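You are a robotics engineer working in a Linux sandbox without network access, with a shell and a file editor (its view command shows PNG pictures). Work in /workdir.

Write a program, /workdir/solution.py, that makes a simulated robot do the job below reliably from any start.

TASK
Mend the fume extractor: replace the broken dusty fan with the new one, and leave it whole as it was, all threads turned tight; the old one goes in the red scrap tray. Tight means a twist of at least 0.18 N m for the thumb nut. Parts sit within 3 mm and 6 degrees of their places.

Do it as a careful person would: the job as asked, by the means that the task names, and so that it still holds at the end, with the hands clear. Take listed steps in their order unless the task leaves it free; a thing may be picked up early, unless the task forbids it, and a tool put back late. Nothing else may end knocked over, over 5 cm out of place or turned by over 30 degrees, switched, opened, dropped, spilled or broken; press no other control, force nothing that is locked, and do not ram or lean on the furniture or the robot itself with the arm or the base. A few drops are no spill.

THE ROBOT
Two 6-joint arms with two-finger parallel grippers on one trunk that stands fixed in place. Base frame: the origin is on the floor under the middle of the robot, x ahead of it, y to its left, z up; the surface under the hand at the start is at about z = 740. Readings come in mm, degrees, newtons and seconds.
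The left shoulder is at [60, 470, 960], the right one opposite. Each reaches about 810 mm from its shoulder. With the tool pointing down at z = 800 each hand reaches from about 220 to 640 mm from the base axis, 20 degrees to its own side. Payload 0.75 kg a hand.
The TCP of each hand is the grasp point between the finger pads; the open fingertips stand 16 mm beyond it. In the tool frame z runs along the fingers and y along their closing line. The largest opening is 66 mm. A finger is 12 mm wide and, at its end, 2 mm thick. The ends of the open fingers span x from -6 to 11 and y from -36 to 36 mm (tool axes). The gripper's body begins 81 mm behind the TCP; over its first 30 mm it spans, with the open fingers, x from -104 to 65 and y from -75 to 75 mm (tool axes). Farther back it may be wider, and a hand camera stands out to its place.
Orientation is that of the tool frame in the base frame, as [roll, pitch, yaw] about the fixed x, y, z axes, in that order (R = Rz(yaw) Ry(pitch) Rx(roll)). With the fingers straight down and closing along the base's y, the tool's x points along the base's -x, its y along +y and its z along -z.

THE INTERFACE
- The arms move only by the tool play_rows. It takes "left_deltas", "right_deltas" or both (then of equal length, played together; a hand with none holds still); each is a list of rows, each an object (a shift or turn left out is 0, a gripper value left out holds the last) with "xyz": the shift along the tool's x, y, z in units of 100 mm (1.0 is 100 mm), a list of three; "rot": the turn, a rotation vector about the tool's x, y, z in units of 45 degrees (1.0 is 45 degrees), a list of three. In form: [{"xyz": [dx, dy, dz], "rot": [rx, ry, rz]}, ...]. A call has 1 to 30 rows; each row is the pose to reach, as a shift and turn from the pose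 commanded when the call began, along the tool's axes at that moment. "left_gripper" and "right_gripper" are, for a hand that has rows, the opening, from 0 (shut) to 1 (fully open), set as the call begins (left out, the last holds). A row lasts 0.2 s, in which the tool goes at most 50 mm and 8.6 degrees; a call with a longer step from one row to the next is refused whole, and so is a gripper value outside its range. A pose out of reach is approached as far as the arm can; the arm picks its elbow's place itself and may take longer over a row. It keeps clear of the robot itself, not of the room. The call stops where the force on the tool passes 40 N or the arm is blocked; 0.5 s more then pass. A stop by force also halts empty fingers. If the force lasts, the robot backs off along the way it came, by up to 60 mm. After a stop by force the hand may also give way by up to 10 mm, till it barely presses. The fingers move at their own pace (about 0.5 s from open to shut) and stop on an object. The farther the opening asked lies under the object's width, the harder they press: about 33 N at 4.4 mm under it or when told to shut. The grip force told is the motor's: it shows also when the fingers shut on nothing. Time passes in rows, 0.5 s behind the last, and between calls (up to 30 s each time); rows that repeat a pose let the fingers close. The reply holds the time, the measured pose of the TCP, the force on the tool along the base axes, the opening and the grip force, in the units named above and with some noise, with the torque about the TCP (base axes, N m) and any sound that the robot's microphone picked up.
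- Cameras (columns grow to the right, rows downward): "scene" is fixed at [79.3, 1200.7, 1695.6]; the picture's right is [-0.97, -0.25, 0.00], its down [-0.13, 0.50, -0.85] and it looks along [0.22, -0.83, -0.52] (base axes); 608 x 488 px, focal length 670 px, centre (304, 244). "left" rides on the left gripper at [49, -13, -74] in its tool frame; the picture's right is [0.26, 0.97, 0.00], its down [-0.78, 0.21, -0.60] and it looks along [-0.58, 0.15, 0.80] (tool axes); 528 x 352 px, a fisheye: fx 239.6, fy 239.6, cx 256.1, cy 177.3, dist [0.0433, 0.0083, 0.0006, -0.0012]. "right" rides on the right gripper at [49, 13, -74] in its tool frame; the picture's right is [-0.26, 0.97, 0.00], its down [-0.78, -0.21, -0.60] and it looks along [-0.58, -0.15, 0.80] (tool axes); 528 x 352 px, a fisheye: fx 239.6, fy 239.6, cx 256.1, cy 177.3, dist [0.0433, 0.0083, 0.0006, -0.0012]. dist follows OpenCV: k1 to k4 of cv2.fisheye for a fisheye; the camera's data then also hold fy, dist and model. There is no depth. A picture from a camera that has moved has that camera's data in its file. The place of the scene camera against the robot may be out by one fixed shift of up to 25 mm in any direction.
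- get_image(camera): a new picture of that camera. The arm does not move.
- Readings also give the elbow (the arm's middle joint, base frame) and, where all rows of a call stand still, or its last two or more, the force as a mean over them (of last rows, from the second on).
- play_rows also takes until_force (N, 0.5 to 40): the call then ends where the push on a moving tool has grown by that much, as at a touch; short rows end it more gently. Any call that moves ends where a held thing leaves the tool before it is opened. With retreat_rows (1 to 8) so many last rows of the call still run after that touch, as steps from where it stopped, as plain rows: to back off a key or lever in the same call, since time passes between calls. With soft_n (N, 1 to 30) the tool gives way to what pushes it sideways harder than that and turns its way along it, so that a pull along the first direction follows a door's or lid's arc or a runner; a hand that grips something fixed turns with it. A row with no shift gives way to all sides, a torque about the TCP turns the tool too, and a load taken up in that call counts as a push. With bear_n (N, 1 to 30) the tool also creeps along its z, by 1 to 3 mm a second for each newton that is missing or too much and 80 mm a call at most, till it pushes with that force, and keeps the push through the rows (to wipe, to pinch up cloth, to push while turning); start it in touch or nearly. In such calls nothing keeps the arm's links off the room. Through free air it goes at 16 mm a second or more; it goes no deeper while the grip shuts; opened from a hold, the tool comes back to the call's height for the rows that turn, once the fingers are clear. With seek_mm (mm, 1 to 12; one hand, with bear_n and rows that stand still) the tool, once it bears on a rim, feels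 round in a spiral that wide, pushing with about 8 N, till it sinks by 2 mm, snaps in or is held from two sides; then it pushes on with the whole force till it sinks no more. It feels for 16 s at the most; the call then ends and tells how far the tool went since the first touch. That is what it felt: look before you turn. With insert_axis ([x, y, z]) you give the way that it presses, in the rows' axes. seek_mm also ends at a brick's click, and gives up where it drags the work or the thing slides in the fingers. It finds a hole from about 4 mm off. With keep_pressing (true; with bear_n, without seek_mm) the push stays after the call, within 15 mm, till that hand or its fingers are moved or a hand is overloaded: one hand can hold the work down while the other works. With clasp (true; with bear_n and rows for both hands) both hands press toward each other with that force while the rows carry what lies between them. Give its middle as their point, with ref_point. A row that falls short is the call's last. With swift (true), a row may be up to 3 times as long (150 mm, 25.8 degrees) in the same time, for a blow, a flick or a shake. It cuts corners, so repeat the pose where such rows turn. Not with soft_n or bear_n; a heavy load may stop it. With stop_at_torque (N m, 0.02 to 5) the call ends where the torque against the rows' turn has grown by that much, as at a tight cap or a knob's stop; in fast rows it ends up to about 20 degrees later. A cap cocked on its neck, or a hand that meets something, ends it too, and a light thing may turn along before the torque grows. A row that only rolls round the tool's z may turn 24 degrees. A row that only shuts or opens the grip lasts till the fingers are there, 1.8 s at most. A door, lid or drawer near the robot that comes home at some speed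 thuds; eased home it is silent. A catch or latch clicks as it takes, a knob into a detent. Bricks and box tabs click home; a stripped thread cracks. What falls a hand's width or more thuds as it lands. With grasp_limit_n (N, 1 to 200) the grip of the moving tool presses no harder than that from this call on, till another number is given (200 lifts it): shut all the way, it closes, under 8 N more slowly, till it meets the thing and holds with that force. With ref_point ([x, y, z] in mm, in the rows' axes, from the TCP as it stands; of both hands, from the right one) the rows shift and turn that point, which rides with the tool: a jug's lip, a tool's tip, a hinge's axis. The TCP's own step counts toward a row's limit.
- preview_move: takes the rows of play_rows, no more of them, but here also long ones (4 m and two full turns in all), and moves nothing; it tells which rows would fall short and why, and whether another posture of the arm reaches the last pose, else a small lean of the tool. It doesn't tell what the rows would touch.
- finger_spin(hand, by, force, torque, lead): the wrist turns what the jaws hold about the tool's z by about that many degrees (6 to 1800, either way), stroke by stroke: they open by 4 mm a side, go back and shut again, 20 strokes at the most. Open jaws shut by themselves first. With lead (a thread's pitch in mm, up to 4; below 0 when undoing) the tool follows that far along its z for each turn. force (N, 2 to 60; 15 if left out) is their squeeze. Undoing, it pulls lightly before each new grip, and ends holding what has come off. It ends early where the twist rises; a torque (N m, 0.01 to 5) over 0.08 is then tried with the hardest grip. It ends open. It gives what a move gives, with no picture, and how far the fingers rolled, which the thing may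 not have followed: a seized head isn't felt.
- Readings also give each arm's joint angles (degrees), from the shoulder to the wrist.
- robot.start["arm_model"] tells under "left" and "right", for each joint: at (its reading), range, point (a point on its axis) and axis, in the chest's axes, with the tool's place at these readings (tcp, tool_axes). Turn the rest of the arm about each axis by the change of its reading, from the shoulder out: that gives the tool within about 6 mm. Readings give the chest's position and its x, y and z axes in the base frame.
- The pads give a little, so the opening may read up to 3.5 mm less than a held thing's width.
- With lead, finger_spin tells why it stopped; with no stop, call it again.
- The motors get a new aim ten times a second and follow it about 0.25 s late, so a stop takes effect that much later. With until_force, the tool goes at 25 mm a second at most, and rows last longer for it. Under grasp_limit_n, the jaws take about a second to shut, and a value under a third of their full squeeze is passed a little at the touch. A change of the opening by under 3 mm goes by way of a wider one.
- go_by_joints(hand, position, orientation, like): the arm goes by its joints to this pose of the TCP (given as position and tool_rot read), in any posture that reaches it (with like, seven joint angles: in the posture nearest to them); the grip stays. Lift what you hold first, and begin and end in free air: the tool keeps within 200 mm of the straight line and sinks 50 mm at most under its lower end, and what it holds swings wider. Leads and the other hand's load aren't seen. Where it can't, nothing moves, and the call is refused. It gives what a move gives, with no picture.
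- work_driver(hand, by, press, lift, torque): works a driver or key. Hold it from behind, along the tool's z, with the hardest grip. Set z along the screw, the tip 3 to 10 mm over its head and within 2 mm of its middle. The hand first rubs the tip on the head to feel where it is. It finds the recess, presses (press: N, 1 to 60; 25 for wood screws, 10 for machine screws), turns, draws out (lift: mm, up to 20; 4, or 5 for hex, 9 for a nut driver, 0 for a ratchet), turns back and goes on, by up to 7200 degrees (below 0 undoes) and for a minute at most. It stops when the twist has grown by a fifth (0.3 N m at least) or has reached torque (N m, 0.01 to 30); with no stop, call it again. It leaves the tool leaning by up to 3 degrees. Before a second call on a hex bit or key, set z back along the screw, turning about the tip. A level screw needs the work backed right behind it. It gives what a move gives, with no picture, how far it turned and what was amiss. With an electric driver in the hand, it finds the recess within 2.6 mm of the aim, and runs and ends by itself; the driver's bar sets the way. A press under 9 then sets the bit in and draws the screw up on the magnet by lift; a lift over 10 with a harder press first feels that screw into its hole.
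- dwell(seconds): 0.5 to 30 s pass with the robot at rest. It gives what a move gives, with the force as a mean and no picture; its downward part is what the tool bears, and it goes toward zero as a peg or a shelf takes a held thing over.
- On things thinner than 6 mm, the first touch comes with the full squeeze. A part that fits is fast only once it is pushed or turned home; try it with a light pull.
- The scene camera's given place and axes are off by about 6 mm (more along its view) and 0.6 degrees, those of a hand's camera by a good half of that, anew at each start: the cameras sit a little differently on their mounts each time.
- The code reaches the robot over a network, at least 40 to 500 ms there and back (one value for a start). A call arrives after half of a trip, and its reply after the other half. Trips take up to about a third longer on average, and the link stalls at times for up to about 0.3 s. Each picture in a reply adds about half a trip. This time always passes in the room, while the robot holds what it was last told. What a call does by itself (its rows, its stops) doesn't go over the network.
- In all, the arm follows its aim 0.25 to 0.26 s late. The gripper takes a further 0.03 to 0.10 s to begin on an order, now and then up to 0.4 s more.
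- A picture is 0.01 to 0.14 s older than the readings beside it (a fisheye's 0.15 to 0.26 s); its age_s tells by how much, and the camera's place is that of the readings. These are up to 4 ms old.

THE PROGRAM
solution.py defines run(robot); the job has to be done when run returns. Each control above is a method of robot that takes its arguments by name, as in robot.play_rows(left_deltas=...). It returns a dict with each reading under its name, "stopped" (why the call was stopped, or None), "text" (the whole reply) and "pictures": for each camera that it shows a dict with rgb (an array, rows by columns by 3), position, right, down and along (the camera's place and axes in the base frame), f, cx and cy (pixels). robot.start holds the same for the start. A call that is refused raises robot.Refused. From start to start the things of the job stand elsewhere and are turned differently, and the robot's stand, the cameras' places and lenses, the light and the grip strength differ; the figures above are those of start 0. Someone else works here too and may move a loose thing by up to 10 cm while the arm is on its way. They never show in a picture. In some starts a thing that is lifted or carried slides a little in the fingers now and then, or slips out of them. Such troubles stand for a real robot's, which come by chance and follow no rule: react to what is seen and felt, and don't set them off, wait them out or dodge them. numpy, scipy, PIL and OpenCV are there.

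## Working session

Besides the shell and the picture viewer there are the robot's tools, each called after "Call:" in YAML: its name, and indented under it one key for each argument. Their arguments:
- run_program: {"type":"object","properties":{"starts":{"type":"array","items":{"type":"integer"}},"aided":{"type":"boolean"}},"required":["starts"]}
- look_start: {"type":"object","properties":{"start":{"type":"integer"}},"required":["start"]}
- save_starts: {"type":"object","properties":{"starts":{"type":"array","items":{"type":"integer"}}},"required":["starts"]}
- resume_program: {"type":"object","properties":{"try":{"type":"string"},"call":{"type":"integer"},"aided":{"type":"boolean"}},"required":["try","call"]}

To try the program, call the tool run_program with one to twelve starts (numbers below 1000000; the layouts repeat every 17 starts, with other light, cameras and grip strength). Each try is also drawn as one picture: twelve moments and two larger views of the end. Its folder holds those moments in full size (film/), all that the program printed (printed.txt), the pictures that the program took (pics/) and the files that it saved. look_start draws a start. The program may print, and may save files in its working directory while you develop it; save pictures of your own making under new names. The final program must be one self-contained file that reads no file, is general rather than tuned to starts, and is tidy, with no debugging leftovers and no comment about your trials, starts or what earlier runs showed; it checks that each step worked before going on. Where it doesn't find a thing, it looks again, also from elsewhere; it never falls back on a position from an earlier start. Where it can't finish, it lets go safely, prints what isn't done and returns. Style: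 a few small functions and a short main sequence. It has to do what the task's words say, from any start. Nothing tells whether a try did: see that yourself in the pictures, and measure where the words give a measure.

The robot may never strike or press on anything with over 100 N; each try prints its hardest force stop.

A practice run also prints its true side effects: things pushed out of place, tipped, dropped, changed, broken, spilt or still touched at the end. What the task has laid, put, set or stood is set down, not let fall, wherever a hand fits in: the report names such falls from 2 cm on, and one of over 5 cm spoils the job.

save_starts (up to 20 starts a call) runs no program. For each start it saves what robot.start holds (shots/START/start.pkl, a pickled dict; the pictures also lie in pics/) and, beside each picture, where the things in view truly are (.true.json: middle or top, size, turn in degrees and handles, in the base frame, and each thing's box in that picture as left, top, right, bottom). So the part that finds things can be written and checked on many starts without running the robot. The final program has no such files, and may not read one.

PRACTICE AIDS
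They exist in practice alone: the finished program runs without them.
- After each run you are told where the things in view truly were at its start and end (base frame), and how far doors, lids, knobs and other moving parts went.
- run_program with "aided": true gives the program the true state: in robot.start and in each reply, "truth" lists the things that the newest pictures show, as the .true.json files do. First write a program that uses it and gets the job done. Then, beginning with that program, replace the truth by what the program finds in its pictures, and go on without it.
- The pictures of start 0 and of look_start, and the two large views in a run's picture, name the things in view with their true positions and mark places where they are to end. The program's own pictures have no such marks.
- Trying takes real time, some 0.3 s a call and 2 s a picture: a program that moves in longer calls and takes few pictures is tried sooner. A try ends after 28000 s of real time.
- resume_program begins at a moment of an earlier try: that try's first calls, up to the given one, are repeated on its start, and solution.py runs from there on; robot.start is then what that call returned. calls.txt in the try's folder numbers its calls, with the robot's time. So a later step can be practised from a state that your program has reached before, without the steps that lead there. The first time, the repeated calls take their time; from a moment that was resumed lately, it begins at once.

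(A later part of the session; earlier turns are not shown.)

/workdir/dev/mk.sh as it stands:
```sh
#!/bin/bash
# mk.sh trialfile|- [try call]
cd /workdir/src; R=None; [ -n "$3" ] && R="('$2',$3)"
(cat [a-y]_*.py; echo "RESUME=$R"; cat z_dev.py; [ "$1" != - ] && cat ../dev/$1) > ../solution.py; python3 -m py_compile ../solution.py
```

```bash
cd /workdir; cat src/c_vision.py src/d_arm.py
```

```text
class View:
    """A picture of a hand camera, with the camera's pose and what hides the room in it."""

    def __init__(self, picture, pose):
        self.picture, self.pose = picture, pose
        self.rgb = cv2.GaussianBlur(picture["rgb"].astype(np.float32), (0, 0), .7)
        v, u = np.indices(self.rgb.shape[:2])
        self.clear = (np.hypot(u - picture["cx"], v - picture["cy"]) < 1.1 * picture["f"]).astype(np.uint8)
        self.clear[:3] = self.clear[-3:] = self.clear[:, :3] = self.clear[:, -3:] = 0

    def pixels(self, points):
        p, (x, y, z) = self.picture, np.moveaxis(carry(inv(self.pose), points), -1, 0)
        r = np.hypot(x, y) + 1e-9
        t = np.arctan2(r, z)
        s = t * np.polyval([*p["dist"][::-1], 1], np.minimum(t * t, 2)) / r
        return np.stack([p["cx"] + p["f"] * s * x, p["cy"] + p["fy"] * s * y], -1)

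    def hide(self, corners):
        """Leaves out the part of the picture that the convex body with these corners covers."""
        corners, t = np.array(corners), np.linspace(0, 1, 6)[:, None, None, None]
        uv = self.pixels((t * corners + (1 - t) * corners[:, None]).reshape(-1, 3))
        hull = cv2.convexHull(np.round(uv).astype(np.int32))
        cv2.fillConvexPoly(self.clear, hull, 0)
        cv2.polylines(self.clear, [hull], True, 0, 5)

    def from_above(self, xy, z):
        """The colours at these places of a level plane, and where they are in view."""
        uv = self.pixels(np.dstack([xy, np.full(xy.shape[:2], z)])).astype(np.float32)
        return cv2.remap(self.rgb, uv, None, cv2.INTER_LINEAR), cv2.remap(self.clear, uv, None, cv2.INTER_NEAREST) > 0

    def edges(self, image, T, model, reach):
        """The strongest edge across each point of the model: pixel, normal, whether found, whether in view."""
        points, out = carry(T, model[:, :3]), model[:, 3:6] @ T[:3, :3].T
        uv = self.pixels(points)
        normal = (self.pixels(points + .1 * model[:, 6:9] @ T[:3, :3].T) - uv) @ [[0, -1], [1, 0]]
        normal *= (np.sign(((self.pixels(points + .1 * out) - uv) * normal).sum(1)) / norm(normal, axis=1))[:, None]
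        steps = np.arange(-reach - 1, reach + 1.01, .5)
        along = uv[:, None] + steps[:, None] * normal[:, None]
        profile = map_coordinates(image, [along[..., 1], along[..., 0]], order=1, mode="nearest")
        slope = profile[:, 2:] - profile[:, :-2]
        slope = np.where(model[:, 9:10] == 0, abs(slope), slope * model[:, 9:10])
        k = np.argmax(slope[:, 1:-1] * np.exp(-.35 * (steps[2:-2] / reach) ** 2), 1) + 1
        a, b, c = (slope[np.arange(len(k)), k + i] for i in (-1, 0, 1))
        offset = steps[k + 1] + .5 * np.clip(.5 * (a - c) / np.minimum(a - 2 * b + c, -1e-6), -1, 1)
        shown = map_coordinates(self.clear, uv.T[::-1], order=0) > 0
        shown &= ((self.pose[:3, 3] - points) * out).sum(1) * model[:, 10] >= 0
        return uv + offset[:, None] * normal, normal, shown & (b > 2.5) & (b >= a) & (b >= c), shown

    def fit(self, model, tone, guess, spread, reaches=(6, 4, 3, 2)):
        """The pose near the guess (spread: in mm and degrees) that lays the model on the picture's edges,
        and the share of its points that then lie on one."""
        image, v = self.rgb @ np.float32(tone), np.zeros(7)
        prior = np.r_[.5 / np.array(spread[:3]), .5 / np.radians(spread[3:]), 1] ** 2

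        def pose(v):
            return guess @ frame(turn(v[3:6]), v[:3])

        def misses(v):
            gap = self.pixels(carry(pose(v), model[found, :3])) - uv[found]
            return (gap * normal[found]).sum(1) + v[6] * model[found, 9]

        for reach in reaches:
            uv, normal, found, shown = self.edges(image, pose(v), model, reach)
            if found.sum() < 12:
                return guess, 0.0
            for _ in range(3):
                r = misses(v)
                J = np.array([(misses(v + d) - r) / 1e-4 for d in 1e-4 * np.eye(7)]).T
                w = 1 / (1 + (r / (.2 * reach)) ** 2)
                v = v - np.linalg.solve(J.T @ (J * w[:, None]) + np.diag(prior), J.T @ (w * r) + prior * v)
        return pose(v), (abs(misses(v)) < .7).sum() / max(shown.sum(), .35 * len(model))

    def candidates(self, shape, near, radius, swing, count):
        """Level poses, within radius and swing of near, at which the picture looks most like the shape."""
        model = shape.edges[shape.edges[:, 2] == shape.edges[0, 2]]
        cell = max(1.0, norm(self.pose[:3, 3] - near[:3, 3]) / 240)
        half, span = int(shape.radius / cell) + 2, int(radius / cell)
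        grid = np.moveaxis(np.mgrid[-span - half:span + half + 1, -span - half:span + half + 1], 0, -1) * cell
        rgb, clear = self.from_above(grid + near[:2, 3], near[2, 3] + model[0, 2])
        gx, gy = np.gradient(rgb @ np.float32(shape.tone))
        strength = np.hypot(gx, gy) + 3
        gx, gy = gx / strength * clear, gy / strength * clear
        field = cv2.GaussianBlur(np.dstack([gx, gy, gx * gx - gy * gy, 2 * gx * gy]).astype(np.float32), (0, 0), .8)
        best, yaws, swing = -1.0, 0.0, min(swing, shape.period / 2)
        for yaw in yaw_of(near) + np.arange(-swing, swing + 1, 3):
            at = np.round(carry(flat(yaw=yaw), model[:, :3])[:, :2] / cell).astype(int) + half
            (nx, ny, _), sign = carry(flat(yaw=yaw), model[:, 3:6]).T, model[:, 9]
            kernel = np.zeros((2 * half + 1, 2 * half + 1, 4), np.float32)
            np.add.at(kernel, tuple(at.T), np.c_[sign * nx, sign * ny, np.c_[nx * nx - ny * ny, 2 * nx * ny] * (sign == 0)[:, None]])
            score = cv2.matchTemplate(field, kernel, cv2.TM_CCORR)
            best, yaws = np.maximum(best, score), np.where(score > best, yaw, yaws)
        coloured = np.uint8((rgb @ np.float32(shape.colour) > 5) & clear)
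        best *= cv2.dilate(coloured, np.ones((half + 2, half + 2)))[half:-half, half:-half]
        poses = []
        while len(poses) < count and best.max() > 0:
            i, j = np.unravel_index(best.argmax(), best.shape)
            poses.append(flat(*near[:3, 3] + np.array([i - span, j - span, 0]) * cell, yaws[i, j]))
            cv2.circle(best, (int(j), int(i)), int(5 / cell) + 1, -1, -1)
        return poses

    def matches(self, shape, near, radius, swing=180, spread=(8, 8, 3, 2, 2, 5)):
        """Poses of the shape around near, each with its quality, the best first."""
        fits = [self.fit(shape.edges, shape.tone, T, spread, (4, 3, 2, 2)) for T in self.candidates(shape, near, radius, swing, 5)]
        return sorted(fits, key=lambda match: -match[1])

    def clutter(self, grid, z):
        """Which places of the table are well in view, and which of those are not bare."""
        rgb, clear = self.from_above(grid, z)
        clear &= norm(grid - self.pose[:2, 3] - [80, 0], axis=2) < 290
        shade = np.log(rgb + 10)
        contrast = cv2.morphologyEx(shade, cv2.MORPH_GRADIENT, np.ones((3, 3)))
        even = clear & (contrast[..., 1] < .18) & (contrast.max(2) < .5)
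        bare = even & (abs(shade[..., 1] - np.median(shade[even, 1])) < .55)
        return clear, cv2.morphologyEx(np.uint8(clear & ~bare), cv2.MORPH_OPEN, np.ones((2, 2))) > 0


GRID = np.moveaxis(np.mgrid[140:700:4, -760:300:4], 0, -1).astype(float)


def room_map(views, z):
    """For each place of GRID: how far around it the table is seen to be bare."""
    seen, cluttered = np.any([view.clutter(GRID, z) for view in views], axis=0)
    room = 4 * cv2.distanceTransform(np.pad(np.uint8(seen & ~cluttered), 1), cv2.DIST_L2, 5)[1:-1, 1:-1]
    _, patches = cv2.connectedComponents(np.uint8(room > 16))
    below = np.array([norm(GRID - view.pose[:2, 3], axis=2) < 90 for view in views]).any(0)
    return room * np.isin(patches, patches[below & (patches > 0)])


class Arm:
    """One arm with its gripper and camera. Its poses are true ones: the readings plus the joints' offsets."""
    JOINTS = [0, 1, 3, 4, 5, 6]

    def __init__(self, robot, hand):
        self.robot, self.hand = robot, hand
        model, chest = robot.start["arm_model"][hand], np.array(robot.start["chest position"])
        self.zero, self.range, points, axes = (np.array(model[k])[self.JOINTS] for k in ("at", "range", "point", "axis"))
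        self.points, self.axes = points + chest, axes / norm(axes, axis=1, keepdims=True)
        self.tool = frame(Rotation.from_matrix(np.transpose(model["tool_axes"])).as_matrix(), model["tcp"] + chest)
        self.shoulder = flat(*self.points[1])
        self.offsets, self.load = np.zeros(6), None
        # How far each joint's command must lie from its goal, when it comes from above and from below.
        self.play = np.array([[-.15, -2.4, -.7, -.1, -.25, -.15], [.15, -.3, .1, .1, .25, .15]])
        self.read(robot.start)
        self.command = self.q + self.play.mean(0)
        self.camera = self.find_camera(robot.start["pictures"][hand])

    def read(self, reply):
        R = Rotation.from_euler("xyz", reply[self.hand + "_tool_rot"], degrees=True).as_matrix()
        self.q = self.solve(frame(R, reply[self.hand + "_position"]), np.array(reply[self.hand + "_joint angles"])[self.JOINTS])
        self.opening, self.stopped = reply[self.hand + "_gripper_width"], reply.get("stopped")
        self.twist = -R[:, 2] @ reply[self.hand + "_wrist_torque"]
        self.reply = reply  # DEV

    def find_camera(self, picture):
        """The camera's true pose on the tool, from the outline of the fingers."""
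        axes = Rotation.from_matrix(np.transpose([picture[k] for k in ("right", "down", "along")])).as_matrix()
        view = View(picture, inv(self.pose) @ frame(axes, picture["position"]))
        shift, _ = max((view.fit(finger_edges(self.opening), Shape.tone, flat(x, y, z), (4, 4, 4, .1, .1, .1), (6, 4, 2, 2))
                        for x in (-5, 0, 5) for y in (-4, 0, 4) for z in (-4, 0, 4)), key=lambda match: match[1])
        note("mount", self.hand, shift[:3, 3], _)  # DEV
        return inv(shift) @ view.pose

    def chain(self, q):
        """The tool's pose at these joint angles, and its change with each of them."""
        T, axes, points = np.eye(4), [], []
        for point, axis, angle in zip(self.points, self.axes, np.radians(q - self.zero)):
            axes.append(T[:3, :3] @ axis)
            points.append(carry(T, point))
            R = turn(axis * angle)
            T = T @ frame(R, point - R @ point)
        T = T @ self.tool
        return T, np.radians(np.c_[np.cross(axes, T[:3, 3] - np.array(points)), axes].T)

    def solve(self, T, q):
        for _ in range(40):
            F, J = self.chain(q)
            step = np.linalg.solve(J, np.r_[T[:3, 3] - F[:3, 3], rotvec(T[:3, :3] @ F[:3, :3].T)])
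            q = q + step * min(1, 15 / (abs(step).max() + 1e-9))
            if abs(step).max() < 1e-3:
                break
        return q

    @property
    def pose(self):
        return self.chain(self.q + self.offsets)[0]

    def bearing(self, T):
        x, y = T[:2, 3] - self.shoulder[:2, 3]
        return np.degrees(np.arctan2(y, x))

    def roll_for(self, T):
        return wrap(self.bearing(T @ flat(z=-200)) - yaw_of(T @ DOWN))

    def joints(self, T, near=None):
        if near is None:
            near = np.array([self.bearing(T @ flat(z=-200)), 25, 80, 0, 70, self.roll_for(T)])
        return self.solve(T, near + self.offsets) - self.offsets

    def reaches(self, T):
        wrist = T @ flat(z=-200)
        return (norm(wrist[:3, 3] - self.shoulder[:3, 3]) < 597 and apart(wrist, self.shoulder) > 130
                and abs(self.roll_for(T)) < 162)

    def jump(self, T):
        """Goes through free air by the joints."""
        command = self.joints(T) + self.play.mean(0)
        F = self.chain(command)[0]
        self.read(self.robot.go_by_joints(
            hand=self.hand, position=F[:3, 3].tolist(), like=np.insert(command, 2, 0).tolist(),
            orientation=Rotation.from_matrix(F[:3, :3]).as_euler("xyz", degrees=True).tolist()))
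        self.command = command

    def play_rows(self, rows, command, opening=None, **options):
        """Plays rows that end at this joint command. Raises Trouble if the load is lost."""
        if opening is not None:
            options[self.hand + "_gripper"] = min(1, opening / 66)
        self.read(self.robot.play_rows(**{self.hand + "_deltas": rows}, **options))
        self.command = self.q.copy() if self.stopped else command
        if self.load and self.opening < self.load.shape.handle - 6:
            thing, self.load = self.load, None
            thing.pose = self.pose @ inv(thing.grasp)
            raise Trouble(f"the {thing.name} slipped out of the fingers")

    def rows(self, commands, **options):
        """Plays a list of joint commands, till its end or a stop."""
        for i in range(0, len(commands), 26):
            back, part = inv(self.chain(self.command)[0]), commands[i:i + 26]
            steps = [back @ self.chain(q)[0] for q in part]
            self.play_rows([{"xyz": (S[:3, 3] / 100).tolist(), "rot": (rotvec(S[:3, :3]) * 4 / np.pi).tolist()}
                            for S in steps], part[-1], **options)
            if self.stopped:
                break

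    def follow(self, poses, learn=False, **options):
        """Goes through the poses, with each joint's play taken up on the side that it moves to."""
        start, lead, commands, way, travel = self.q, self.command - self.q, [], np.zeros(6), np.zeros(6)
        q = start
        for T, near in poses:
            change = self.joints(T, q if near is None else near) - q
            sign = np.sign(change) * (abs(change) > .02)
            travel = np.where(sign * way < 0, 0, travel) + abs(change)
            way, q = np.where(sign != 0, sign, way), q + change
            lead = np.where(sign > 0, self.play[1], np.where(sign < 0, self.play[0], lead))
            commands.append(q + lead)
        self.rows(commands + commands[-1:], **options)
        if learn and not self.stopped:
            side, j = (way > 0).astype(int), np.arange(6)
            error = self.command - self.q - self.play[side, j]
            telling = (way != 0) & ((abs(self.q - start) > .15) | (travel > 1) | (error * way > 0))
            self.play[side, j] += .6 * np.clip(error, -1, 1) * telling

    def move(self, T, step=25, learn=True, **options):
        """Goes along a straight line."""
        A, q0, q1 = self.pose, self.q, self.joints(T)
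        swing = abs(q1[5] - q0[5] - q1[0] + q0[0]) + np.degrees(np.arccos(min(1, A[:3, 2] @ T[:3, 2])))
        count = int(max(norm(T[:3, 3] - A[:3, 3]) / step, swing / 6)) + 1
        poses = []
        for t in np.arange(1, count + 1) / count:
            q = q0 + t * (q1 - q0)
            poses.append((frame(self.chain(q + self.offsets)[0][:3, :3], A[:3, 3] + t * (T[:3, 3] - A[:3, 3])), q))
        self.follow(poses, learn, **options)

    def go(self, T, within=1.0, step=25, tries=6):
        """Moves, and corrects till the tool rests at the pose."""
        for _ in range(tries):
            askew = np.degrees(norm(rotvec((self.pose @ inv(T))[:3, :3])))
            if max(apart(self.pose, T), abs(self.pose - T)[2, 3] / 2, askew) < within:
                break
            self.move(T, step)
            if self.stopped:
                raise Trouble(f"the {self.hand} hand was stopped: {self.stopped}")
        if _ > 3: note("  go", _, within, self.pose[:3, 3] - T[:3, 3], askew)  # DEV

    def spin(self, angle, rate=23, **options):
        """Turns clockwise, as seen from above, about the upright line through the finger pads."""
        upright = tilt_of(self.pose) < 4
        count = int(abs(angle) / (rate if upright else min(rate, 6))) + 1
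        angles = angle * np.arange(1, count + 1) / count
        if upright:
            self.play_rows([{"rot": [0, 0, a / 45]} for a in angles], self.command + [0, 0, 0, 0, 0, angle], **options)
        else:
            pivot = flat(*carry(self.pose, [0, 0, 10]))
            self.follow([(pivot @ flat(yaw=-a) @ inv(pivot) @ self.pose, None) for a in angles], **options)

    def grip(self, opening):
        self.load = None
        self.rows([self.command] * 3, opening=opening)

    def look(self):
        self.read(self.robot.dwell(seconds=.5))
        view = View(self.robot.get_image(camera=self.hand)["pictures"][self.hand], self.pose @ self.camera)
        for hull in FINGER_HULLS:
            for side in (1, -1):
                view.hide(carry(self.pose, (hull + np.array([0, self.opening / 2, 0])) * [1, side, 1]))
        keep(self, view)  # DEV
        return view
```

```bash
cd /workdir; cat src/e_job.py src/z_dev.py
```

```text
@dataclass(eq=False)
class Thing:
    name: str
    shape: Shape
    pose: np.ndarray = None     # where it was last seen
    grasp: np.ndarray = None    # the tool's pose in its frame, while it is held


class Bench:
    """The arms and what is known of the things on the table."""

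    def __init__(self, robot):
        self.right, self.left, self.table = Arm(robot, "right"), Arm(robot, "left"), TABLE
        self.housing, self.tray = Thing("extractor", SHUT_HOUSING), Thing("scrap tray", TRAY)
        self.grille, self.filter = Thing("grille", GRILLE), Thing("filter", FILTER)
        self.old_fan, self.new_fan = Thing("old fan", FAN), Thing("new fan", NEW_FAN)
        self.nuts = [Thing("thumb nut", NUT) for _ in STUDS]
        self.things = [self.housing, self.tray, self.grille, self.filter, self.old_fan, self.new_fan, *self.nuts]


# Getting about

def mirrored(arm, x, y, z):
    return flat(x, y if arm.hand == "right" else -y, z) @ DOWN


def safe_pose(bench, T, thing=None):
    """The tool's pose, raised till the fingers and what they hold pass over the extractor."""
    lowest = T[2, 3] - (thing.shape.hold + thing.shape.depth if thing else 18)
    return up(T, max(0, bench.table + SHUT_HOUSING.depth + STUD_HEIGHT + 10 - lowest))


def travel(bench, arm, T, within=3):
    """Goes up, across and down to the pose."""
    if apart(arm.pose, T) > 25 or abs(arm.roll_for(T) - arm.q[5]) > 30:
        for stop in (safe_pose(bench, arm.pose, arm.load), safe_pose(bench, T, arm.load)):
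            arm.go(stop, 5, 10 if apart(stop, arm.pose) < 5 else 30)
    arm.go(T, within, 12)


def viewpoint(arm, place, height, swing=0):
    """An upright pose over the place, or as near to that as the arm gets."""
    T = flat(*place[:3, 3] + [0, 0, height], arm.bearing(place))
    poses = (T @ flat(-back, yaw=swing) @ DOWN for back in range(10, 500, 10))
    return next((pose for pose in poses if arm.reaches(pose)), mirrored(arm, *LOOKOUTS[0]))


def stow(bench, arm):
    arm.go(safe_pose(bench, arm.pose), 5, 10)
    arm.jump(mirrored(arm, 280, -450, 1050))


# Seeing

LOOKOUTS = [(270, -260, 1050), (440, -240, 1050), (440, -470, 1050), (260, -500, 1050), (360, -70, 1050), (240, -20, 1050)]


def best_match(bench, view, thing, near, radius, swing=180, raw=False, **options):
    """The thing's likeliest pose in the view, leaving out its known twin, and the match's quality."""
    twins = [t.pose for t in bench.things if t is not thing and t.pose is not None and t.shape.size == thing.shape.size
             and t.shape.depth == thing.shape.depth]
    for pose, quality in view.matches(thing.shape, near, radius, swing, **options):
        if all(norm((pose - twin)[:3, 3]) > 20 for twin in twins):
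            return (level(pose) if tilt_of(pose) < 4 and not raw else pose), quality
    return near, 0.0


def sight(bench, arm, thing, radius=15):
    """Looks for the thing near its last place, from where the hand is. Tells whether it was there."""
    view = arm.look()
    if arm.load:
        w, h = np.array(arm.load.shape.size) / 2
        view.hide(carry(arm.pose @ inv(arm.load.grasp), [(x, y, z) for x in (-w, w) for y in (-h, h) for z in (0, -arm.load.shape.depth)]))
    pose, quality = best_match(bench, view, thing, thing.pose, radius, radius * .8)
    note("sight", thing.name, pose, quality)  # DEV
    if quality > .45:
        thing.pose = pose
    return quality > .45


def search(bench, arm, thing):
    """Looks for the thing around its last place and then over the whole table, and checks each find from close by."""
    last = thing.pose
    heights = [bench.table + thing.shape.depth]
    lookouts = [mirrored(arm, *place) for place in LOOKOUTS]
    if last is not None:
        lookouts.insert(0, viewpoint(arm, flat(*last[:2, 3], bench.table), 240))
        if thing.shape.handle and bench.housing.pose is not None and apart(last, bench.housing.pose) < 200:
            heights += [last[2, 3], bench.housing.pose[2, 3] + thing.shape.depth]
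    for lookout in lookouts:
        travel(bench, arm, lookout, 6)
        view, yaw = arm.look(), 0 if last is None else yaw_of(last)
        middle = (lookout @ flat(-70))[:2, 3]
        thing.pose, quality = max((best_match(bench, view, thing, flat(*middle, z, yaw), 330, spread=(15, 15, 10, 5, 5, 5))
                                   for z in heights), key=lambda match: match[1])
        note("search", thing.name, thing.pose, quality)  # DEV
        if quality > .42 and confirm(bench, arm, thing):
            return
        thing.pose = last
    raise Trouble(f"the {thing.name} was not found")


def confirm(bench, arm, thing):
    travel(bench, arm, safe_pose(bench, viewpoint(arm, thing.pose, 110)), 6)
    thing.pose, quality = best_match(bench, arm.look(), thing, thing.pose, 60, 20, spread=(15, 15, 10, 5, 5, 5))
    note("confirm", thing.name, thing.pose, quality)  # DEV
    return quality > .5


def locate(bench, arm, thing, height=60):
    """Measures the thing's pose from just above it, after a search if it isn't where it was."""
    for _ in range(3):
        if thing.pose is not None:
            travel(bench, arm, safe_pose(bench, viewpoint(arm, thing.pose, height)))
            if sight(bench, arm, thing):
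                return
        search(bench, arm, thing)
    raise Trouble(f"the {thing.name} was not seen clearly")


def calibrate(bench, arm, thing):
    """Finds the joints' offsets from several views of one level thing."""
    height, seen = thing.pose[2, 3], []

    def misfit(x):
        errors = [inv(flat(*x[6:])) @ arm.chain(q + x[:6])[0] @ in_tool for q, in_tool in seen]
        drift = (arm.chain(seen[0][0] + x[:6])[0] - arm.chain(seen[0][0])[0])[:3, 3]
        return np.r_[.1 * x[:6], .3 * (x[8] - height), .2 * drift,
                     np.ravel([np.r_[2 * E[:3, 3], 5 * np.degrees(rotvec(E[:3, :3]))] for E in errors])]

    for back, aside, rise, swing in ((20, 0, 130, 0), (50, -35, 85, -35), (0, 35, 85, 35), (10, 0, 65, 80), (0, 0, 65, -80)):
        place = flat(*thing.pose[:2, 3], height, arm.bearing(thing.pose)) @ flat(-back, aside)
        travel(bench, arm, safe_pose(bench, viewpoint(arm, place, rise, swing)), 6)
        pose, quality = best_match(bench, arm.look(), thing, level(thing.pose), 50, 15, spread=(15, 15, 15, 5, 5, 5), raw=True)
        if quality > .5:
            seen.append((arm.q, inv(arm.pose) @ pose))
            result = least_squares(misfit, np.r_[arm.offsets, pose[:3, 3], yaw_of(pose)], loss="soft_l1", f_scale=2, max_nfev=15)
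            arm.offsets, thing.pose = result.x[:6], flat(*result.x[6:])
            note("calibrate", quality, result.x, result.cost)  # DEV
    if len(seen) < 4 or abs(result.fun[10:]).max() > 8:
        raise Trouble(f"the {thing.name} did not stay in view")


def scan_room(bench, arm, lookouts):
    views = []
    for lookout in lookouts:
        travel(bench, arm, mirrored(arm, *lookout), 6)
        views.append(arm.look())
    room = room_map(views, bench.table)
    for thing in bench.nuts:
        if thing.pose is not None:
            room = np.minimum(room, norm(GRID - thing.pose[:2, 3], axis=2) - 35)
    return room


def best_place(bench, thing, room, cost):
    """The cheapest place with room for the thing and for the fingers."""
    cost = np.where(room > max(thing.shape.radius + 8, 45), cost, np.inf)
    if cost.min() == np.inf:
        raise Trouble(f"there is no room for the {thing.name}")
    return flat(*GRID[np.unravel_index(cost.argmin(), cost.shape)], bench.table + thing.shape.depth)


def parking_place(bench, arm, things):
    """A place for the last of the things, that leaves room for those before it."""
    room = scan_room(bench, arm, LOOKOUTS[:4])
    out, off = (norm(GRID - T[:2, 3], axis=2) for T in (arm.shoulder, bench.housing.pose))
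    for thing in things:
        place = best_place(bench, thing, room, np.where((out > 215) & (out < 520) & (off > 195), off + .5 * out, np.inf))
        room = np.minimum(room, norm(GRID - place[:2, 3], axis=2) - thing.shape.radius - 8)
    note("park", thing.name, place)  # DEV
    return place


# Handling

def hold_pose(shape, yaw, lean):
    return flat(0, 0, shape.hold - 10, yaw) @ pitch(-lean) @ flat(z=10) @ DOWN


def hits_housing(bench, T, part):
    """Whether the hand would meet the extractor at this pose, when it holds a part that is outside of it."""
    x, y, z = carry(inv(bench.housing.pose) @ T, HAND).T
    return apart(part, bench.housing.pose) > 75 and bool(np.any((abs(x) < 78) & (abs(y) < 68) & (z < STUD_HEIGHT + 4)))


def plan(bench, arm, thing, goals):
    """The least leaning grasp that serves to take the thing and to put it at one of the goals, and that goal."""
    def cost(place, grasp):
        T = place @ grasp
        fine = arm.reaches(T) and arm.reaches(safe_pose(bench, T, thing)) and not hits_housing(bench, T, place)
        return arm.roll_for(T) ** 2 if fine else np.inf

    for lean in (0, 8, 16, 24, 32):
        grasps = [hold_pose(thing.shape, yaw, side) for yaw in range(0, 360, thing.shape.grip_step) for side in {lean, -lean}]
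        options = [(start + cost(goal, G), G, goal) for G in grasps if (start := cost(thing.pose, G)) < np.inf for goal in goals]
        total, grasp, goal = min(options, key=lambda option: option[0], default=(np.inf, None, None))
        if total < np.inf:
            note("plan", thing.name, lean, "roll", arm.roll_for(thing.pose @ grasp), arm.roll_for(goal @ grasp), goal)  # DEV
            return grasp, goal
    raise Trouble(f"the {thing.name} is out of reach")


def close_on(arm, thing):
    """Shuts the fingers while letting the arm's weight down, and checks that the thing is between them."""
    arm.move(up(arm.pose, -1), .6, False, opening=0)
    if abs(arm.opening - thing.shape.handle) > 3.5:
        arm.grip(thing.shape.handle + 16)
        raise Trouble(f"the fingers missed the {thing.name}")
    arm.load, thing.grasp = thing, inv(thing.pose) @ arm.pose


def take(bench, arm, thing, goals):
    """Picks the thing up. Returns the goal that it was grasped for."""
    arm.grip(thing.shape.handle + 16)
    for _ in range(4):
        expected, (grasp, goal) = thing.pose, plan(bench, arm, thing, goals)
        travel(bench, arm, up(thing.pose @ grasp, 35))
        if not sight(bench, arm, thing):
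            search(bench, arm, thing)
        elif apart(thing.pose, expected) < 12:
            arm.go(thing.pose @ grasp, 1, 8, 4)
            close_on(arm, thing)
            arm.move(safe_pose(bench, up(arm.pose, 10), thing), 6)
            return goal
    raise Trouble(f"the {thing.name} did not stay in view")


def feel_load(arm):
    """Measures how the held thing sits in the fingers now."""
    thing, view, best = arm.load, arm.look(), (None, 0)
    for angle, shift in [(0, 0)] + [(a, s) for s in (0, 4, 8) for a in (0, -8, 8, -18, 18)][1:]:
        guess = arm.pose @ flat(z=10 + shift) @ pitch(angle) @ flat(z=-10) @ inv(thing.grasp)
        best = max(best, view.fit(thing.shape.edges, thing.shape.tone, guess, (4, 4, 2, 6, 6, 6)), key=lambda match: match[1])
        if best[1] > .55:
            break
    if best[1] > .35:
        thing.grasp = inv(best[0]) @ arm.pose
    thing.pose = arm.pose @ inv(thing.grasp)
    note("  held", inv(DOWN) @ inv(thing.grasp), best[1])  # DEV


def lower(bench, arm, seat, entry, slack):
    """Lowers the load onto its seat, which it meets from entry mm above on. It may rest up to slack mm high."""
    thing = arm.load
    for attempt in range(8):
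        aim = seat @ flat(yaw=137 * attempt) @ flat(min(2, .5 * attempt)) @ flat(yaw=-137 * attempt)
        travel(bench, arm, up(aim, entry + 12) @ thing.grasp)
        feel_load(arm)
        arm.go(up(aim, entry + 4) @ thing.grasp, slack / 3, 8)
        for height in np.linspace(entry, -3, int(entry / 8) + 2)[1:]:
            arm.move(up(aim, height) @ thing.grasp, 3, False)
            if arm.stopped or (inv(seat) @ arm.pose @ inv(thing.grasp))[2, 3] > max(height, 0) + 4:
                break
        feel_load(arm)
        note("lowered", thing.name, inv(seat) @ thing.pose)  # DEV
        if (inv(seat) @ thing.pose)[2, 3] < slack and tilt_of(thing.pose) < 2 * slack:
            return
        arm.move(up(arm.pose, entry + 12 - (inv(seat) @ thing.pose)[2, 3]), 5)
    raise Trouble(f"the {thing.name} did not go into its place")


def let_go(arm):
    arm.grip(arm.load.shape.handle + 16)
    arm.move(up(arm.pose, 35), 8)


def recheck(bench, arm, base):
    """On the way with a load, looks past it to see that the base it is meant for has not been moved."""
    known, heading = base.pose, np.degrees(np.arctan2(*(base.pose - arm.pose)[1::-1, 3]))
    if apart(arm.pose, base.pose) < 100:
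        heading = arm.bearing(base.pose)
    for radius, rise in ((15, 0), (120, 0), (120, 60)):
        spot = flat(*known[:2, 3], safe_pose(bench, up(arm.pose, -300), arm.load)[2, 3] + rise, heading) @ flat(-arm.load.shape.radius - 90)
        poses = [spot @ flat(yaw=side) @ DOWN for side in (90, -90)]
        travel(bench, arm, min(poses, key=lambda T: abs(arm.roll_for(T))), 6)
        if sight(bench, arm, base, radius):
            if apart(base.pose, known) < 3 and abs(yaw_of(base.pose @ inv(known))) < 2:
                base.pose = known
            return
    raise Trouble(f"the {base.name} is not where it was")


def set_aside(bench, arm):
    """Puts the load down on the table, at its last resting place there or on a free one."""
    thing = arm.load
    place = thing.rest @ flat(yaw=0)
    lower(bench, arm, place, 4, 6)
    let_go(arm)


def persist(bench, arm, step, *arguments, tries=4):
    """Runs a step, and after trouble puts down what is held and runs it anew."""
    for attempt in range(tries):
        try:
            return step(bench, arm, *arguments)
        except Trouble as trouble:
            note("TROUBLE", trouble)  # DEV
            if arm.load or attempt == tries - 1:
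                raise
            arm.go(safe_pose(bench, arm.pose), 5, 10)


def park(bench, arm, thing, place):
    goal = take(bench, arm, thing, [place @ flat(yaw=yaw) for yaw in range(0, 360, 30)])
    lower(bench, arm, goal, 4, 6)
    let_go(arm)
    if not sight(bench, arm, thing):
        raise Trouble(f"the {thing.name} is not where it was put")


def put_in(bench, arm, thing, base, seat, entry, slack, turns=(0,)):
    """Moves the thing to its seat in the base, and checks it there."""
    before = base.pose
    goal = inv(before) @ take(bench, arm, thing, [base.pose @ seat @ flat(yaw=yaw) for yaw in turns])
    recheck(bench, arm, base)
    lower(bench, arm, base.pose @ goal, entry, slack)
    let_go(arm)
    seen = sight(bench, arm, thing)
    error = inv(base.pose @ goal) @ thing.pose
    note("placed", thing.name, error)  # DEV
    if not seen or norm(error[:3, 3]) > 2 * slack or tilt_of(error) > 4:
        raise Trouble(f"the {thing.name} does not sit in its place")


# The thumb nuts

def strokes(bench, arm, nut):
    """The lean and the half sweep with which the arm can turn the nut where it is."""
    for lean, sweep in (0, 160), (25, 60), (30, 50), (35, 40):
        poses = [flat(*nut.pose[:3, 3], arm.bearing(nut.pose) + yaw) @ hold_pose(NUT, 0, lean) for yaw in (-sweep, 0, sweep)]
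        if all(arm.reaches(up(T, 6)) for T in poses) and arm.reaches(up(poses[1], 20)):
            return lean, sweep
    raise Trouble("a thumb nut is out of reach")


def regrip(bench, arm, nut, lean, swing):
    """Opens the fingers, turns them to this far from the arm's own heading and takes the nut again."""
    arm.grip(NUT.handle + 16)
    arm.spin(swing - arm.roll_for(arm.pose))
    height = nut.pose[2, 3]
    if not sight(bench, arm, nut, 8):
        raise Trouble("a thumb nut is not where it was")
    nut.pose = flat(*nut.pose[:2, 3], height, yaw_of(arm.pose @ DOWN))
    arm.go(up(nut.pose, 1) @ hold_pose(NUT, 0, lean), 1.2, 8, 3)
    close_on(arm, nut)


def reach_nut(bench, arm, nut, stud, height):
    """Brings the open fingers round a nut that sits on its stud."""
    locate(bench, arm, bench.housing)
    place = (bench.housing.pose @ stud)[:3, 3]
    nut.pose = flat(*place + [0, 0, height], arm.bearing(flat(*place)))
    lean, sweep = strokes(bench, arm, nut)
    arm.grip(NUT.handle + 16)
    travel(bench, arm, up(nut.pose, 25) @ hold_pose(NUT, 0, lean), 2)
    arm.go(up(nut.pose, 1) @ hold_pose(NUT, 0, lean), 2, 8)
    return lean, sweep


def unscrew(bench, arm, nut, stud, place):
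    lean, sweep = reach_nut(bench, arm, nut, stud, 0)
    seated, turned = nut.pose[2, 3], 0
    while turned < 360 * (THREAD_TURNS + .6):
        regrip(bench, arm, nut, lean, sweep)
        angle = min(2 * sweep, max(60, 360 * (THREAD_TURNS + .6) - turned))
        arm.spin(-angle)
        turned += angle
        nut.pose[2, 3] = seated + THREAD_PITCH * min(turned / 360, THREAD_TURNS)
    regrip(bench, arm, nut, lean, 0)
    arm.move(up(arm.pose, 22), 3)
    goal = flat(*place[:3, 3], arm.bearing(place))
    lower(bench, arm, goal, 4, 6)
    let_go(arm)
    sight(bench, arm, nut)


def firm_up(bench, arm, nut, lean):
    """Turns the nut on in small steps. Returns the greatest twist that it stood, less the wrist's own friction."""
    arm.grip(NUT.handle + 16)
    arm.spin(8, 4)
    friction, twists = max(arm.twist, 0), []
    regrip(bench, arm, nut, lean, -20)
    while len(twists) < 7 and max(twists, default=0) < .36:
        arm.spin(4, 2)
        twists.append(arm.twist - friction)
    note("firm", friction, np.array(twists))  # DEV
    return max(twists)


def screw_on(bench, arm, nut, stud):
    place = bench.housing.pose @ stud
    free = THREAD_TURNS * THREAD_PITCH
    goal = take(bench, arm, nut, [flat(*place[:3, 3] + [0, 0, free], arm.bearing(place) + yaw) for yaw in (-30, 0, 30)])
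    travel(bench, arm, up(goal, 25) @ nut.grasp)
    sight(bench, arm, bench.housing)
    place = bench.housing.pose @ stud
    seat = flat(*place[:3, 3] + [0, 0, free], yaw_of(goal))
    lower(bench, arm, seat, 10.5, 2.5)
    nut.pose, turned = flat(*nut.pose[:2, 3], seat[2, 3]), 0
    lean, sweep = strokes(bench, arm, nut)
    arm.grip(NUT.handle + 16)
    arm.go(flat(*nut.pose[:3, 3], arm.bearing(nut.pose)) @ hold_pose(NUT, 0, lean), 2, 8)
    while turned < 360 * (THREAD_TURNS + 4):
        regrip(bench, arm, nut, lean, -sweep)
        start = arm.roll_for(arm.pose)
        arm.spin(2 * sweep, 23 if turned + 2 * sweep < 360 * (THREAD_TURNS - .5) else 12, stop_at_torque=.25)
        turned += arm.roll_for(arm.pose) - start
        note("stroke", turned, arm.twist, arm.stopped, arm.command - arm.q)  # DEV
        nut.pose[2, 3] = place[2, 3] + max(0, free - THREAD_PITCH * turned / 360)
        if arm.stopped and firm_up(bench, arm, nut, lean) > .25:
            let_go(arm)
            sight(bench, arm, nut)
            note("tight", inv(place) @ nut.pose)  # DEV
            return
    raise Trouble("a thumb nut does not come tight")


# The job

def survey(bench, arm):
    stow(bench, bench.left)
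    arm.jump(mirrored(arm, *LOOKOUTS[0]))
    search(bench, arm, bench.housing)
    bench.housing.pose[2, 3] = TABLE + SHUT_HOUSING.depth
    calibrate(bench, arm, bench.housing)
    bench.table = bench.housing.pose[2, 3] - SHUT_HOUSING.depth
    search(bench, arm, bench.new_fan)
    search(bench, arm, bench.tray)


def scrap_old_fan(bench, arm):
    fan, tray, left = bench.old_fan, bench.tray, bench.left

    def stretch(arm, *places):
        return max(apart(P, arm.shoulder) for P in places)

    if min(stretch(a, fan.pose, tray.pose) for a in (arm, left)) > 640:
        farther = np.maximum(*(norm(GRID - a.shoulder[:2, 3], axis=2) for a in (arm, left)))
        persist(bench, arm, park, fan, best_place(bench, fan, scan_room(bench, arm, LOOKOUTS[4:]), farther))
    if stretch(arm, fan.pose, tray.pose) > max(640, stretch(left, fan.pose, tray.pose)):
        stow(bench, arm)
        arm = left
        calibrate(bench, arm, fan)
    locate(bench, arm, tray, 130)
    persist(bench, arm, put_in, fan, tray, flat(z=-1), 4, 6, (0, 90, 180, 270))
    if arm is left:
        stow(bench, left)


def run(robot):
    bench = Bench(robot)
    arm, housing = bench.right, bench.housing
    survey(bench, arm)
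    for nut, stud in zip(bench.nuts, STUDS):
        unscrew(bench, arm, nut, stud, parking_place(bench, arm, [bench.grille, bench.filter, nut]))
    place = parking_place(bench, arm, [bench.grille])
    bench.grille.pose = housing.pose
    persist(bench, arm, park, bench.grille, place)
    housing.shape = OPEN_HOUSING
    place = parking_place(bench, arm, [bench.filter])
    locate(bench, arm, housing)
    bench.filter.pose = housing.pose @ FILTER_SEAT
    persist(bench, arm, park, bench.filter, place)
    bench.old_fan.pose = housing.pose @ FAN_SEAT
    scrap_old_fan(bench, arm)
    for thing, seat, entry, turns in ((bench.new_fan, FAN_SEAT, 28, (0, 90, 180, 270)), (bench.filter, FILTER_SEAT, 24.5, (0,)), (bench.grille, flat(), 21, (0,))):
        locate(bench, arm, housing)
        persist(bench, arm, put_in, thing, housing, seat, entry, 2.1, turns)
    housing.shape = SHUT_HOUSING
    for nut, stud in zip(bench.nuts, STUDS):
        screw_on(bench, arm, nut, stud)
    stow(bench, arm)

import pickle, os, json, traceback, time
np.set_printoptions(precision=2,suppress=True,linewidth=200)
TXT=[];PICS=[];CALLS=[];COUNT=[0]
def ps(T): return f'{T[:3,3]} yaw {yaw_of(T):.1f} tilt {tilt_of(T):.1f}'
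def note(*a): TXT.append(f'[{COUNT[0]}] '+' '.join(ps(x) if isinstance(x,np.ndarray) and x.shape==(4,4) else f'{x:.2f}' if isinstance(x,float) else str(x) for x in a))
def keep(arm,view): PICS.append(dict(call=COUNT[0],pic=dict(view.picture,T=view.pose),pose=arm.pose,q=arm.q,width=arm.opening,hand=arm.hand))
def tell(arm,tag):
    r,h=arm.reply,arm.hand
    note(tag,'t',r['time_s'],arm.pose[:3,3],'F',r.get(h+'_mean force',r[h+'_force']),'M',r[h+'_wrist_torque'],'w',arm.opening,'lag',arm.command-arm.q)
def truths(*names):
    for t in CALLS[-1][1].get('truth',[]):
        if any(n in t['name'] for n in names): note('   T',t['name'],t.get('centre'),t['yaw'],t.get('tilt'),t.get('foot_top_z'))
class Tap:
    def __init__(s,robot):
        s.robot,s.Refused,s.start,s.replay=robot,robot.Refused,robot.start,[]
        if RESUME:
            if RESUME[0]: s.start,calls=pickle.load(open(f'/workdir/runs/{RESUME[0]}/calls.pkl','rb'));s.replay=calls[:RESUME[1]]
            else: COUNT[0]=RESUME[1]
    def __getattr__(s,name):
        def call(**kw):
            if s.replay:
                n,r=s.replay.pop(0);assert n==name,(n,name,COUNT)
            else: r=getattr(s.robot,name)(**kw)
            CALLS.append((name,r));COUNT[0]+=1
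            extra=[l for l in r['text'].split('\n') if l and not l.startswith(('left_','right_','chest','time_s','taken','right joints','left joints'))]
            if extra: note('  >>',name,extra)
            return r
        return call
_run=globals().get('run')
def run(robot):
    tap=Tap(robot)
    try: (globals().get('trial') or _run)(tap)
    finally:
        note('cpu',time.process_time())
        open('log.txt','w').write('\n'.join(TXT)+'\n');pickle.dump((tap.start,CALLS),open('calls.pkl','wb'));pickle.dump(PICS,open('log.pkl','wb'))
```

```bash
cd /workdir; dev/mk.sh - && echo ok; cat dev/v1.py dev/lay.py; ls runs/012_start0 runs/014_start26
```

```text
ok
import pickle,time
for f in('a_geo','b_parts','c_vision'): exec(open(f'/workdir/src/{f}.py').read())
np.set_printoptions(precision=2,suppress=True,linewidth=200)
def view(l):
    v=View(l['pic'],l['pic']['T'])
    for s in(1,-1):
        for h in FINGER_HULLS: v.hide(carry(l['pose'],(np.array(h)+[0,l['width']/2,0])*[1,s,1]))
    return v
def draw(v,*fits,sc=1):
    im=v.picture['rgb'].copy();im[v.clear==0]=im[v.clear==0]*.6+np.array([60,0,60])
    im=cv2.resize(im,None,fx=sc,fy=sc,interpolation=cv2.INTER_CUBIC)
    for sh,T in fits:
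        uv,n,f,s=v.edges(v.rgb@np.float32(sh.tone),T,sh.edges,2);p=v.pixels(carry(T,sh.edges[:,:3]))
        for a,b,ff,ss in zip(p,uv,f,s):
            if ss: cv2.circle(im,tuple(np.round((a+.5)*sc-.5).astype(int).tolist()),1 if sc>1 else 0,(0,255,0) if ff and norm(a-b)<.9 else (255,0,0),-1)
    return im
def sheet(ims,n,out='/tmp/a.png'):
    ims=ims+[ims[0]*0]*(-len(ims)%n);cv2.imwrite(out,np.vstack([np.hstack(ims[i:i+n]) for i in range(0,len(ims),n)])[...,::-1])
def ps(T): return f'{T[:3,3]} yaw {yaw_of(T):.1f} tilt {tilt_of(T):.1f}'
import json,numpy as np,cv2
def layout(s):
    th={}
    for c in ['scene','left','right']:
        for t in json.load(open(f'/workdir/shots/{s%17}/pics/000_{c}.true.json'))['things']: th[t['name']]=t
    return th
if __name__=='__main__':
  ims=[]
  for s in range(17):
    th=layout(s);im=np.full((480,290,3),255,np.uint8)
    P=lambda x,y:(int((x-100)/2.4),int((450-y)/2.4))
    for y,c in((-470,(0,0,255)),(470,(255,0,0))):
        for r in(585,685): cv2.circle(im,P(60,y),int(r/2.4),c,1)
    for n,t in th.items():
        if 'centre' in t and 'size' in t:
            a=np.radians(t['yaw']);R=np.array([[np.cos(a),-np.sin(a)],[np.sin(a),np.cos(a)]]);w,h=t['size'][:2]
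            pts=[P(*(R@[i*w/2,j*h/2]+t['centre'][:2])) for i,j in((1,1),(1,-1),(-1,-1),(-1,1))]
            cv2.polylines(im,[np.array(pts)],True,(0,0,200) if 'tray' in n else (0,0,0),1)
    cv2.putText(im,str(s),(3,20),0,.7,(0,0,0),2);cv2.rectangle(im,(0,0),(289,479),(0,0,0));ims.append(im)
    d=lambda n,y:int(np.hypot(th[n]['centre'][0]-60,th[n]['centre'][1]-y)) if n in th else 0
    print(s,'housing R,L',d('extractor housing',-470),d('extractor housing',470),'tray R,L',d('red scrap tray',-470),d('red scrap tray',470),'fan R',d('new fan',-470))
  ims.append(ims[0]*0);cv2.imwrite('/tmp/a.png',np.vstack([np.hstack(ims[i:i+6]) for i in(0,6,12)]))
runs/012_start0:
calls.pkl
calls.txt
film
film.png
log.pkl
log.txt
pics
printed.txt
solution.py

runs/014_start26:
calls.pkl
calls.txt
film
film.png
log.pkl
log.txt
pics
printed.txt
solution.py
```

Call:
run_program:
  starts: [0]
  aided: true

```text
start 0: the program crashed; ended at 274 s after 186 calls; force stops 0; side effects: fx grille is still touched; fx nut0 is still touched; picture: runs/015_start0/film.png
truly, at the start (base frame, mm): extractor housing middle [449.0, -167.0, 789.0], turned -81.0 degrees; new fan middle [275.0, -235.0, 758.0], turned 161.0 degrees; carbon filter middle [449.0, -167.0, 805.0], turned -81.0 degrees; extractor grille middle [449.0, -167.0, 828.0], turned -81.0 degrees; thumb nut middle [439.0, -105.0, 829.0], turned -81.0 degrees; thumb nut middle [458.0, -228.0, 829.0], turned -81.0 degrees; scrap top [375.0, 46.0, 744.0], turned -95.0 degrees; red scrap tray middle [375.0, 46.0, 755.0], turned -95.0 degrees; leaflet middle [657.0, -20.0, 873.0], turned -97.0 degrees; green plug middle [384.0, 396.0, 746.0], turned -90.0 degrees
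truly, at the end (base frame, mm): extractor housing middle [448.0, -180.0, 789.0], turned -81.0 degrees; new fan middle [275.0, -235.0, 758.0], turned 161.0 degrees; carbon filter middle [448.0, -179.0, 805.0], turned -81.0 degrees; extractor grille middle [448.0, -181.0, 828.0], turned -82.0 degrees; thumb nut middle [438.0, -119.0, 833.0], turned 124.0 degrees; thumb nut middle [341.0, -330.0, 747.0], turned 132.0 degrees; scrap top [375.0, 46.0, 744.0], turned -95.0 degrees; red scrap tray middle [375.0, 46.0, 755.0], turned -95.0 degrees; leaflet middle [657.0, -20.0, 873.0], turned -97.0 degrees; green plug middle [384.0, 396.0, 746.0], turned -90.0 degrees; yellow plug middle [384.0, 510.0, 746.0], turned -90.0 degrees
Traceback (most recent call last):
  File "solution.py", line 956, in run
    try: (globals().get('trial') or _run)(tap)
         ~~~~~~~~~~~~~~~~~~~~~~~~~~~~~~~~^^^^^
  File "solution.py", line 905, in run
    unscrew(bench, arm, nut, stud, parking_place(bench, arm, [bench.grille, bench.filter, nut]))
    ~~~~~~~^^^^^^^^^^^^^^^^^^^^^^^^^^^^^^^^^^^^^^^^^^^^^^^^^^^^^^^^^^^^^^^^^^^^^^^^^^^^^^^^^^^^^
  File "solution.py", line 814, in unscrew
    regrip(bench, arm, nut, lean, sweep)
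    ~~~~~~^^^^^^^^^^^^^^^^^^^^^^^^^^^^^^
  File "solution.py", line 792, in regrip
    raise Trouble("a thumb nut is not where it was")
<run_path>.Trouble: a thumb nut is not where it was
```

```bash
cd /workdir; cut -c1-220 runs/015_start0/log.txt
```

```text
[0] mount right [-0.05  1.23  0.93] 0.90
[0] mount left [-2.9  -0.79 -0.81] 0.93
[4] search extractor [ 465.15 -181.96  827.11] yaw -82.0 tilt 4.3 0.89
[7] confirm extractor [ 455.11 -171.58  819.09] yaw -81.4 tilt 4.0 0.83
[10] calibrate 0.83 [  -1.82   -0.09    0.09    4.22   -0.04    0.3   452.28 -166.64  821.14  -84.38] 0.13
[13] calibrate 0.82 [  -1.76   -0.15    0.13    4.21    0.1    -1.78  450.6  -165.88  821.71  -82.24] 0.59
[16] calibrate 0.81 [  -1.76   -0.38    0.41    4.18    0.21   -2.03  448.85 -166.7   822.02  -81.96] 2.63
[19] calibrate 0.86 [  -1.73   -0.09    0.06    4.12    0.35   -2.22  449.56 -165.98  821.41  -81.71] 5.66
[23] calibrate 0.65 [  -1.73   -0.16    0.09    4.11    0.33   -2.28  449.47 -165.92  821.84  -81.65] 7.02
[26] search new fan [ 274.2  -233.96  767.77] yaw -19.9 tilt 0.0 0.60
[29] confirm new fan [ 275.2  -232.93  765.38] yaw -19.9 tilt 0.0 0.68
[32] search scrap tray [380.87  51.52 768.22] yaw 84.1 tilt 0.0 0.76
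[35] confirm scrap tray [377.25  48.5  770.37] yaw 84.2 tilt 0.0 0.94
[47] park thumb nut [ 340.   -328.    755.34] yaw 0.0 tilt 0.0
[50] sight extractor [ 449.4  -166.06  821.92] yaw -81.7 tilt 0.0 0.83
[59] sight thumb nut [ 458.08 -227.27  836.17] yaw 31.4 tilt 0.0 0.53
[65] sight thumb nut [ 459.17 -226.96  837.63] yaw -127.7 tilt 0.0 0.47
[72] sight thumb nut [ 459.66 -227.08  839.38] yaw -128.3 tilt 0.0 0.64
[79] sight thumb nut [ 459.82 -227.37  839.9 ] yaw -128.4 tilt 0.0 0.58
[87] sight thumb nut [ 459.32 -227.33  840.79] yaw -127.7 tilt 0.0 0.64
[94] sight thumb nut [ 459.24 -227.39  841.58] yaw -128.0 tilt 0.0 0.64
[101] sight thumb nut [ 459.48 -227.44  842.39] yaw -128.5 tilt 0.0 0.69
[108] sight thumb nut [ 460.14 -226.78  843.99] yaw -128.7 tilt 0.0 0.59
[115] sight thumb nut [ 459.52 -227.89  843.12] yaw -128.0 tilt 0.0 0.70
[122]   held [ 0.6  -0.31 -4.58] yaw -0.0 tilt 0.2 0.57
[126]   held [-0.46 -0.03 -3.75] yaw 0.0 tilt 4.5 0.62
[126] lowered thumb nut [-0.41  0.04 -0.88] yaw 0.0 tilt 4.9
[130] sight thumb nut [ 340.79 -328.44  753.68] yaw 26.8 tilt 0.0 0.62
[143] park thumb nut [ 260.   -340.    755.34] yaw 0.0 tilt 0.0
[146] sight extractor [ 449.76 -166.47  821.96] yaw -81.1 tilt 0.0 0.79
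[153] sight thumb nut [ 439.44 -105.38  835.97] yaw 43.8 tilt 0.0 0.58
[162] sight thumb nut [ 440.07 -103.98  838.78] yaw -115.2 tilt 0.0 0.56
[169] sight thumb nut [ 440.53 -104.03  839.44] yaw -115.9 tilt 0.0 0.59
[177] sight thumb nut [ 439.94 -104.22  840.52] yaw -115.7 tilt 0.0 0.62
[186] sight thumb nut [ 431.94 -104.22  840.71] yaw -115.4 tilt 0.0 0.00
[186] cpu 16.69
```

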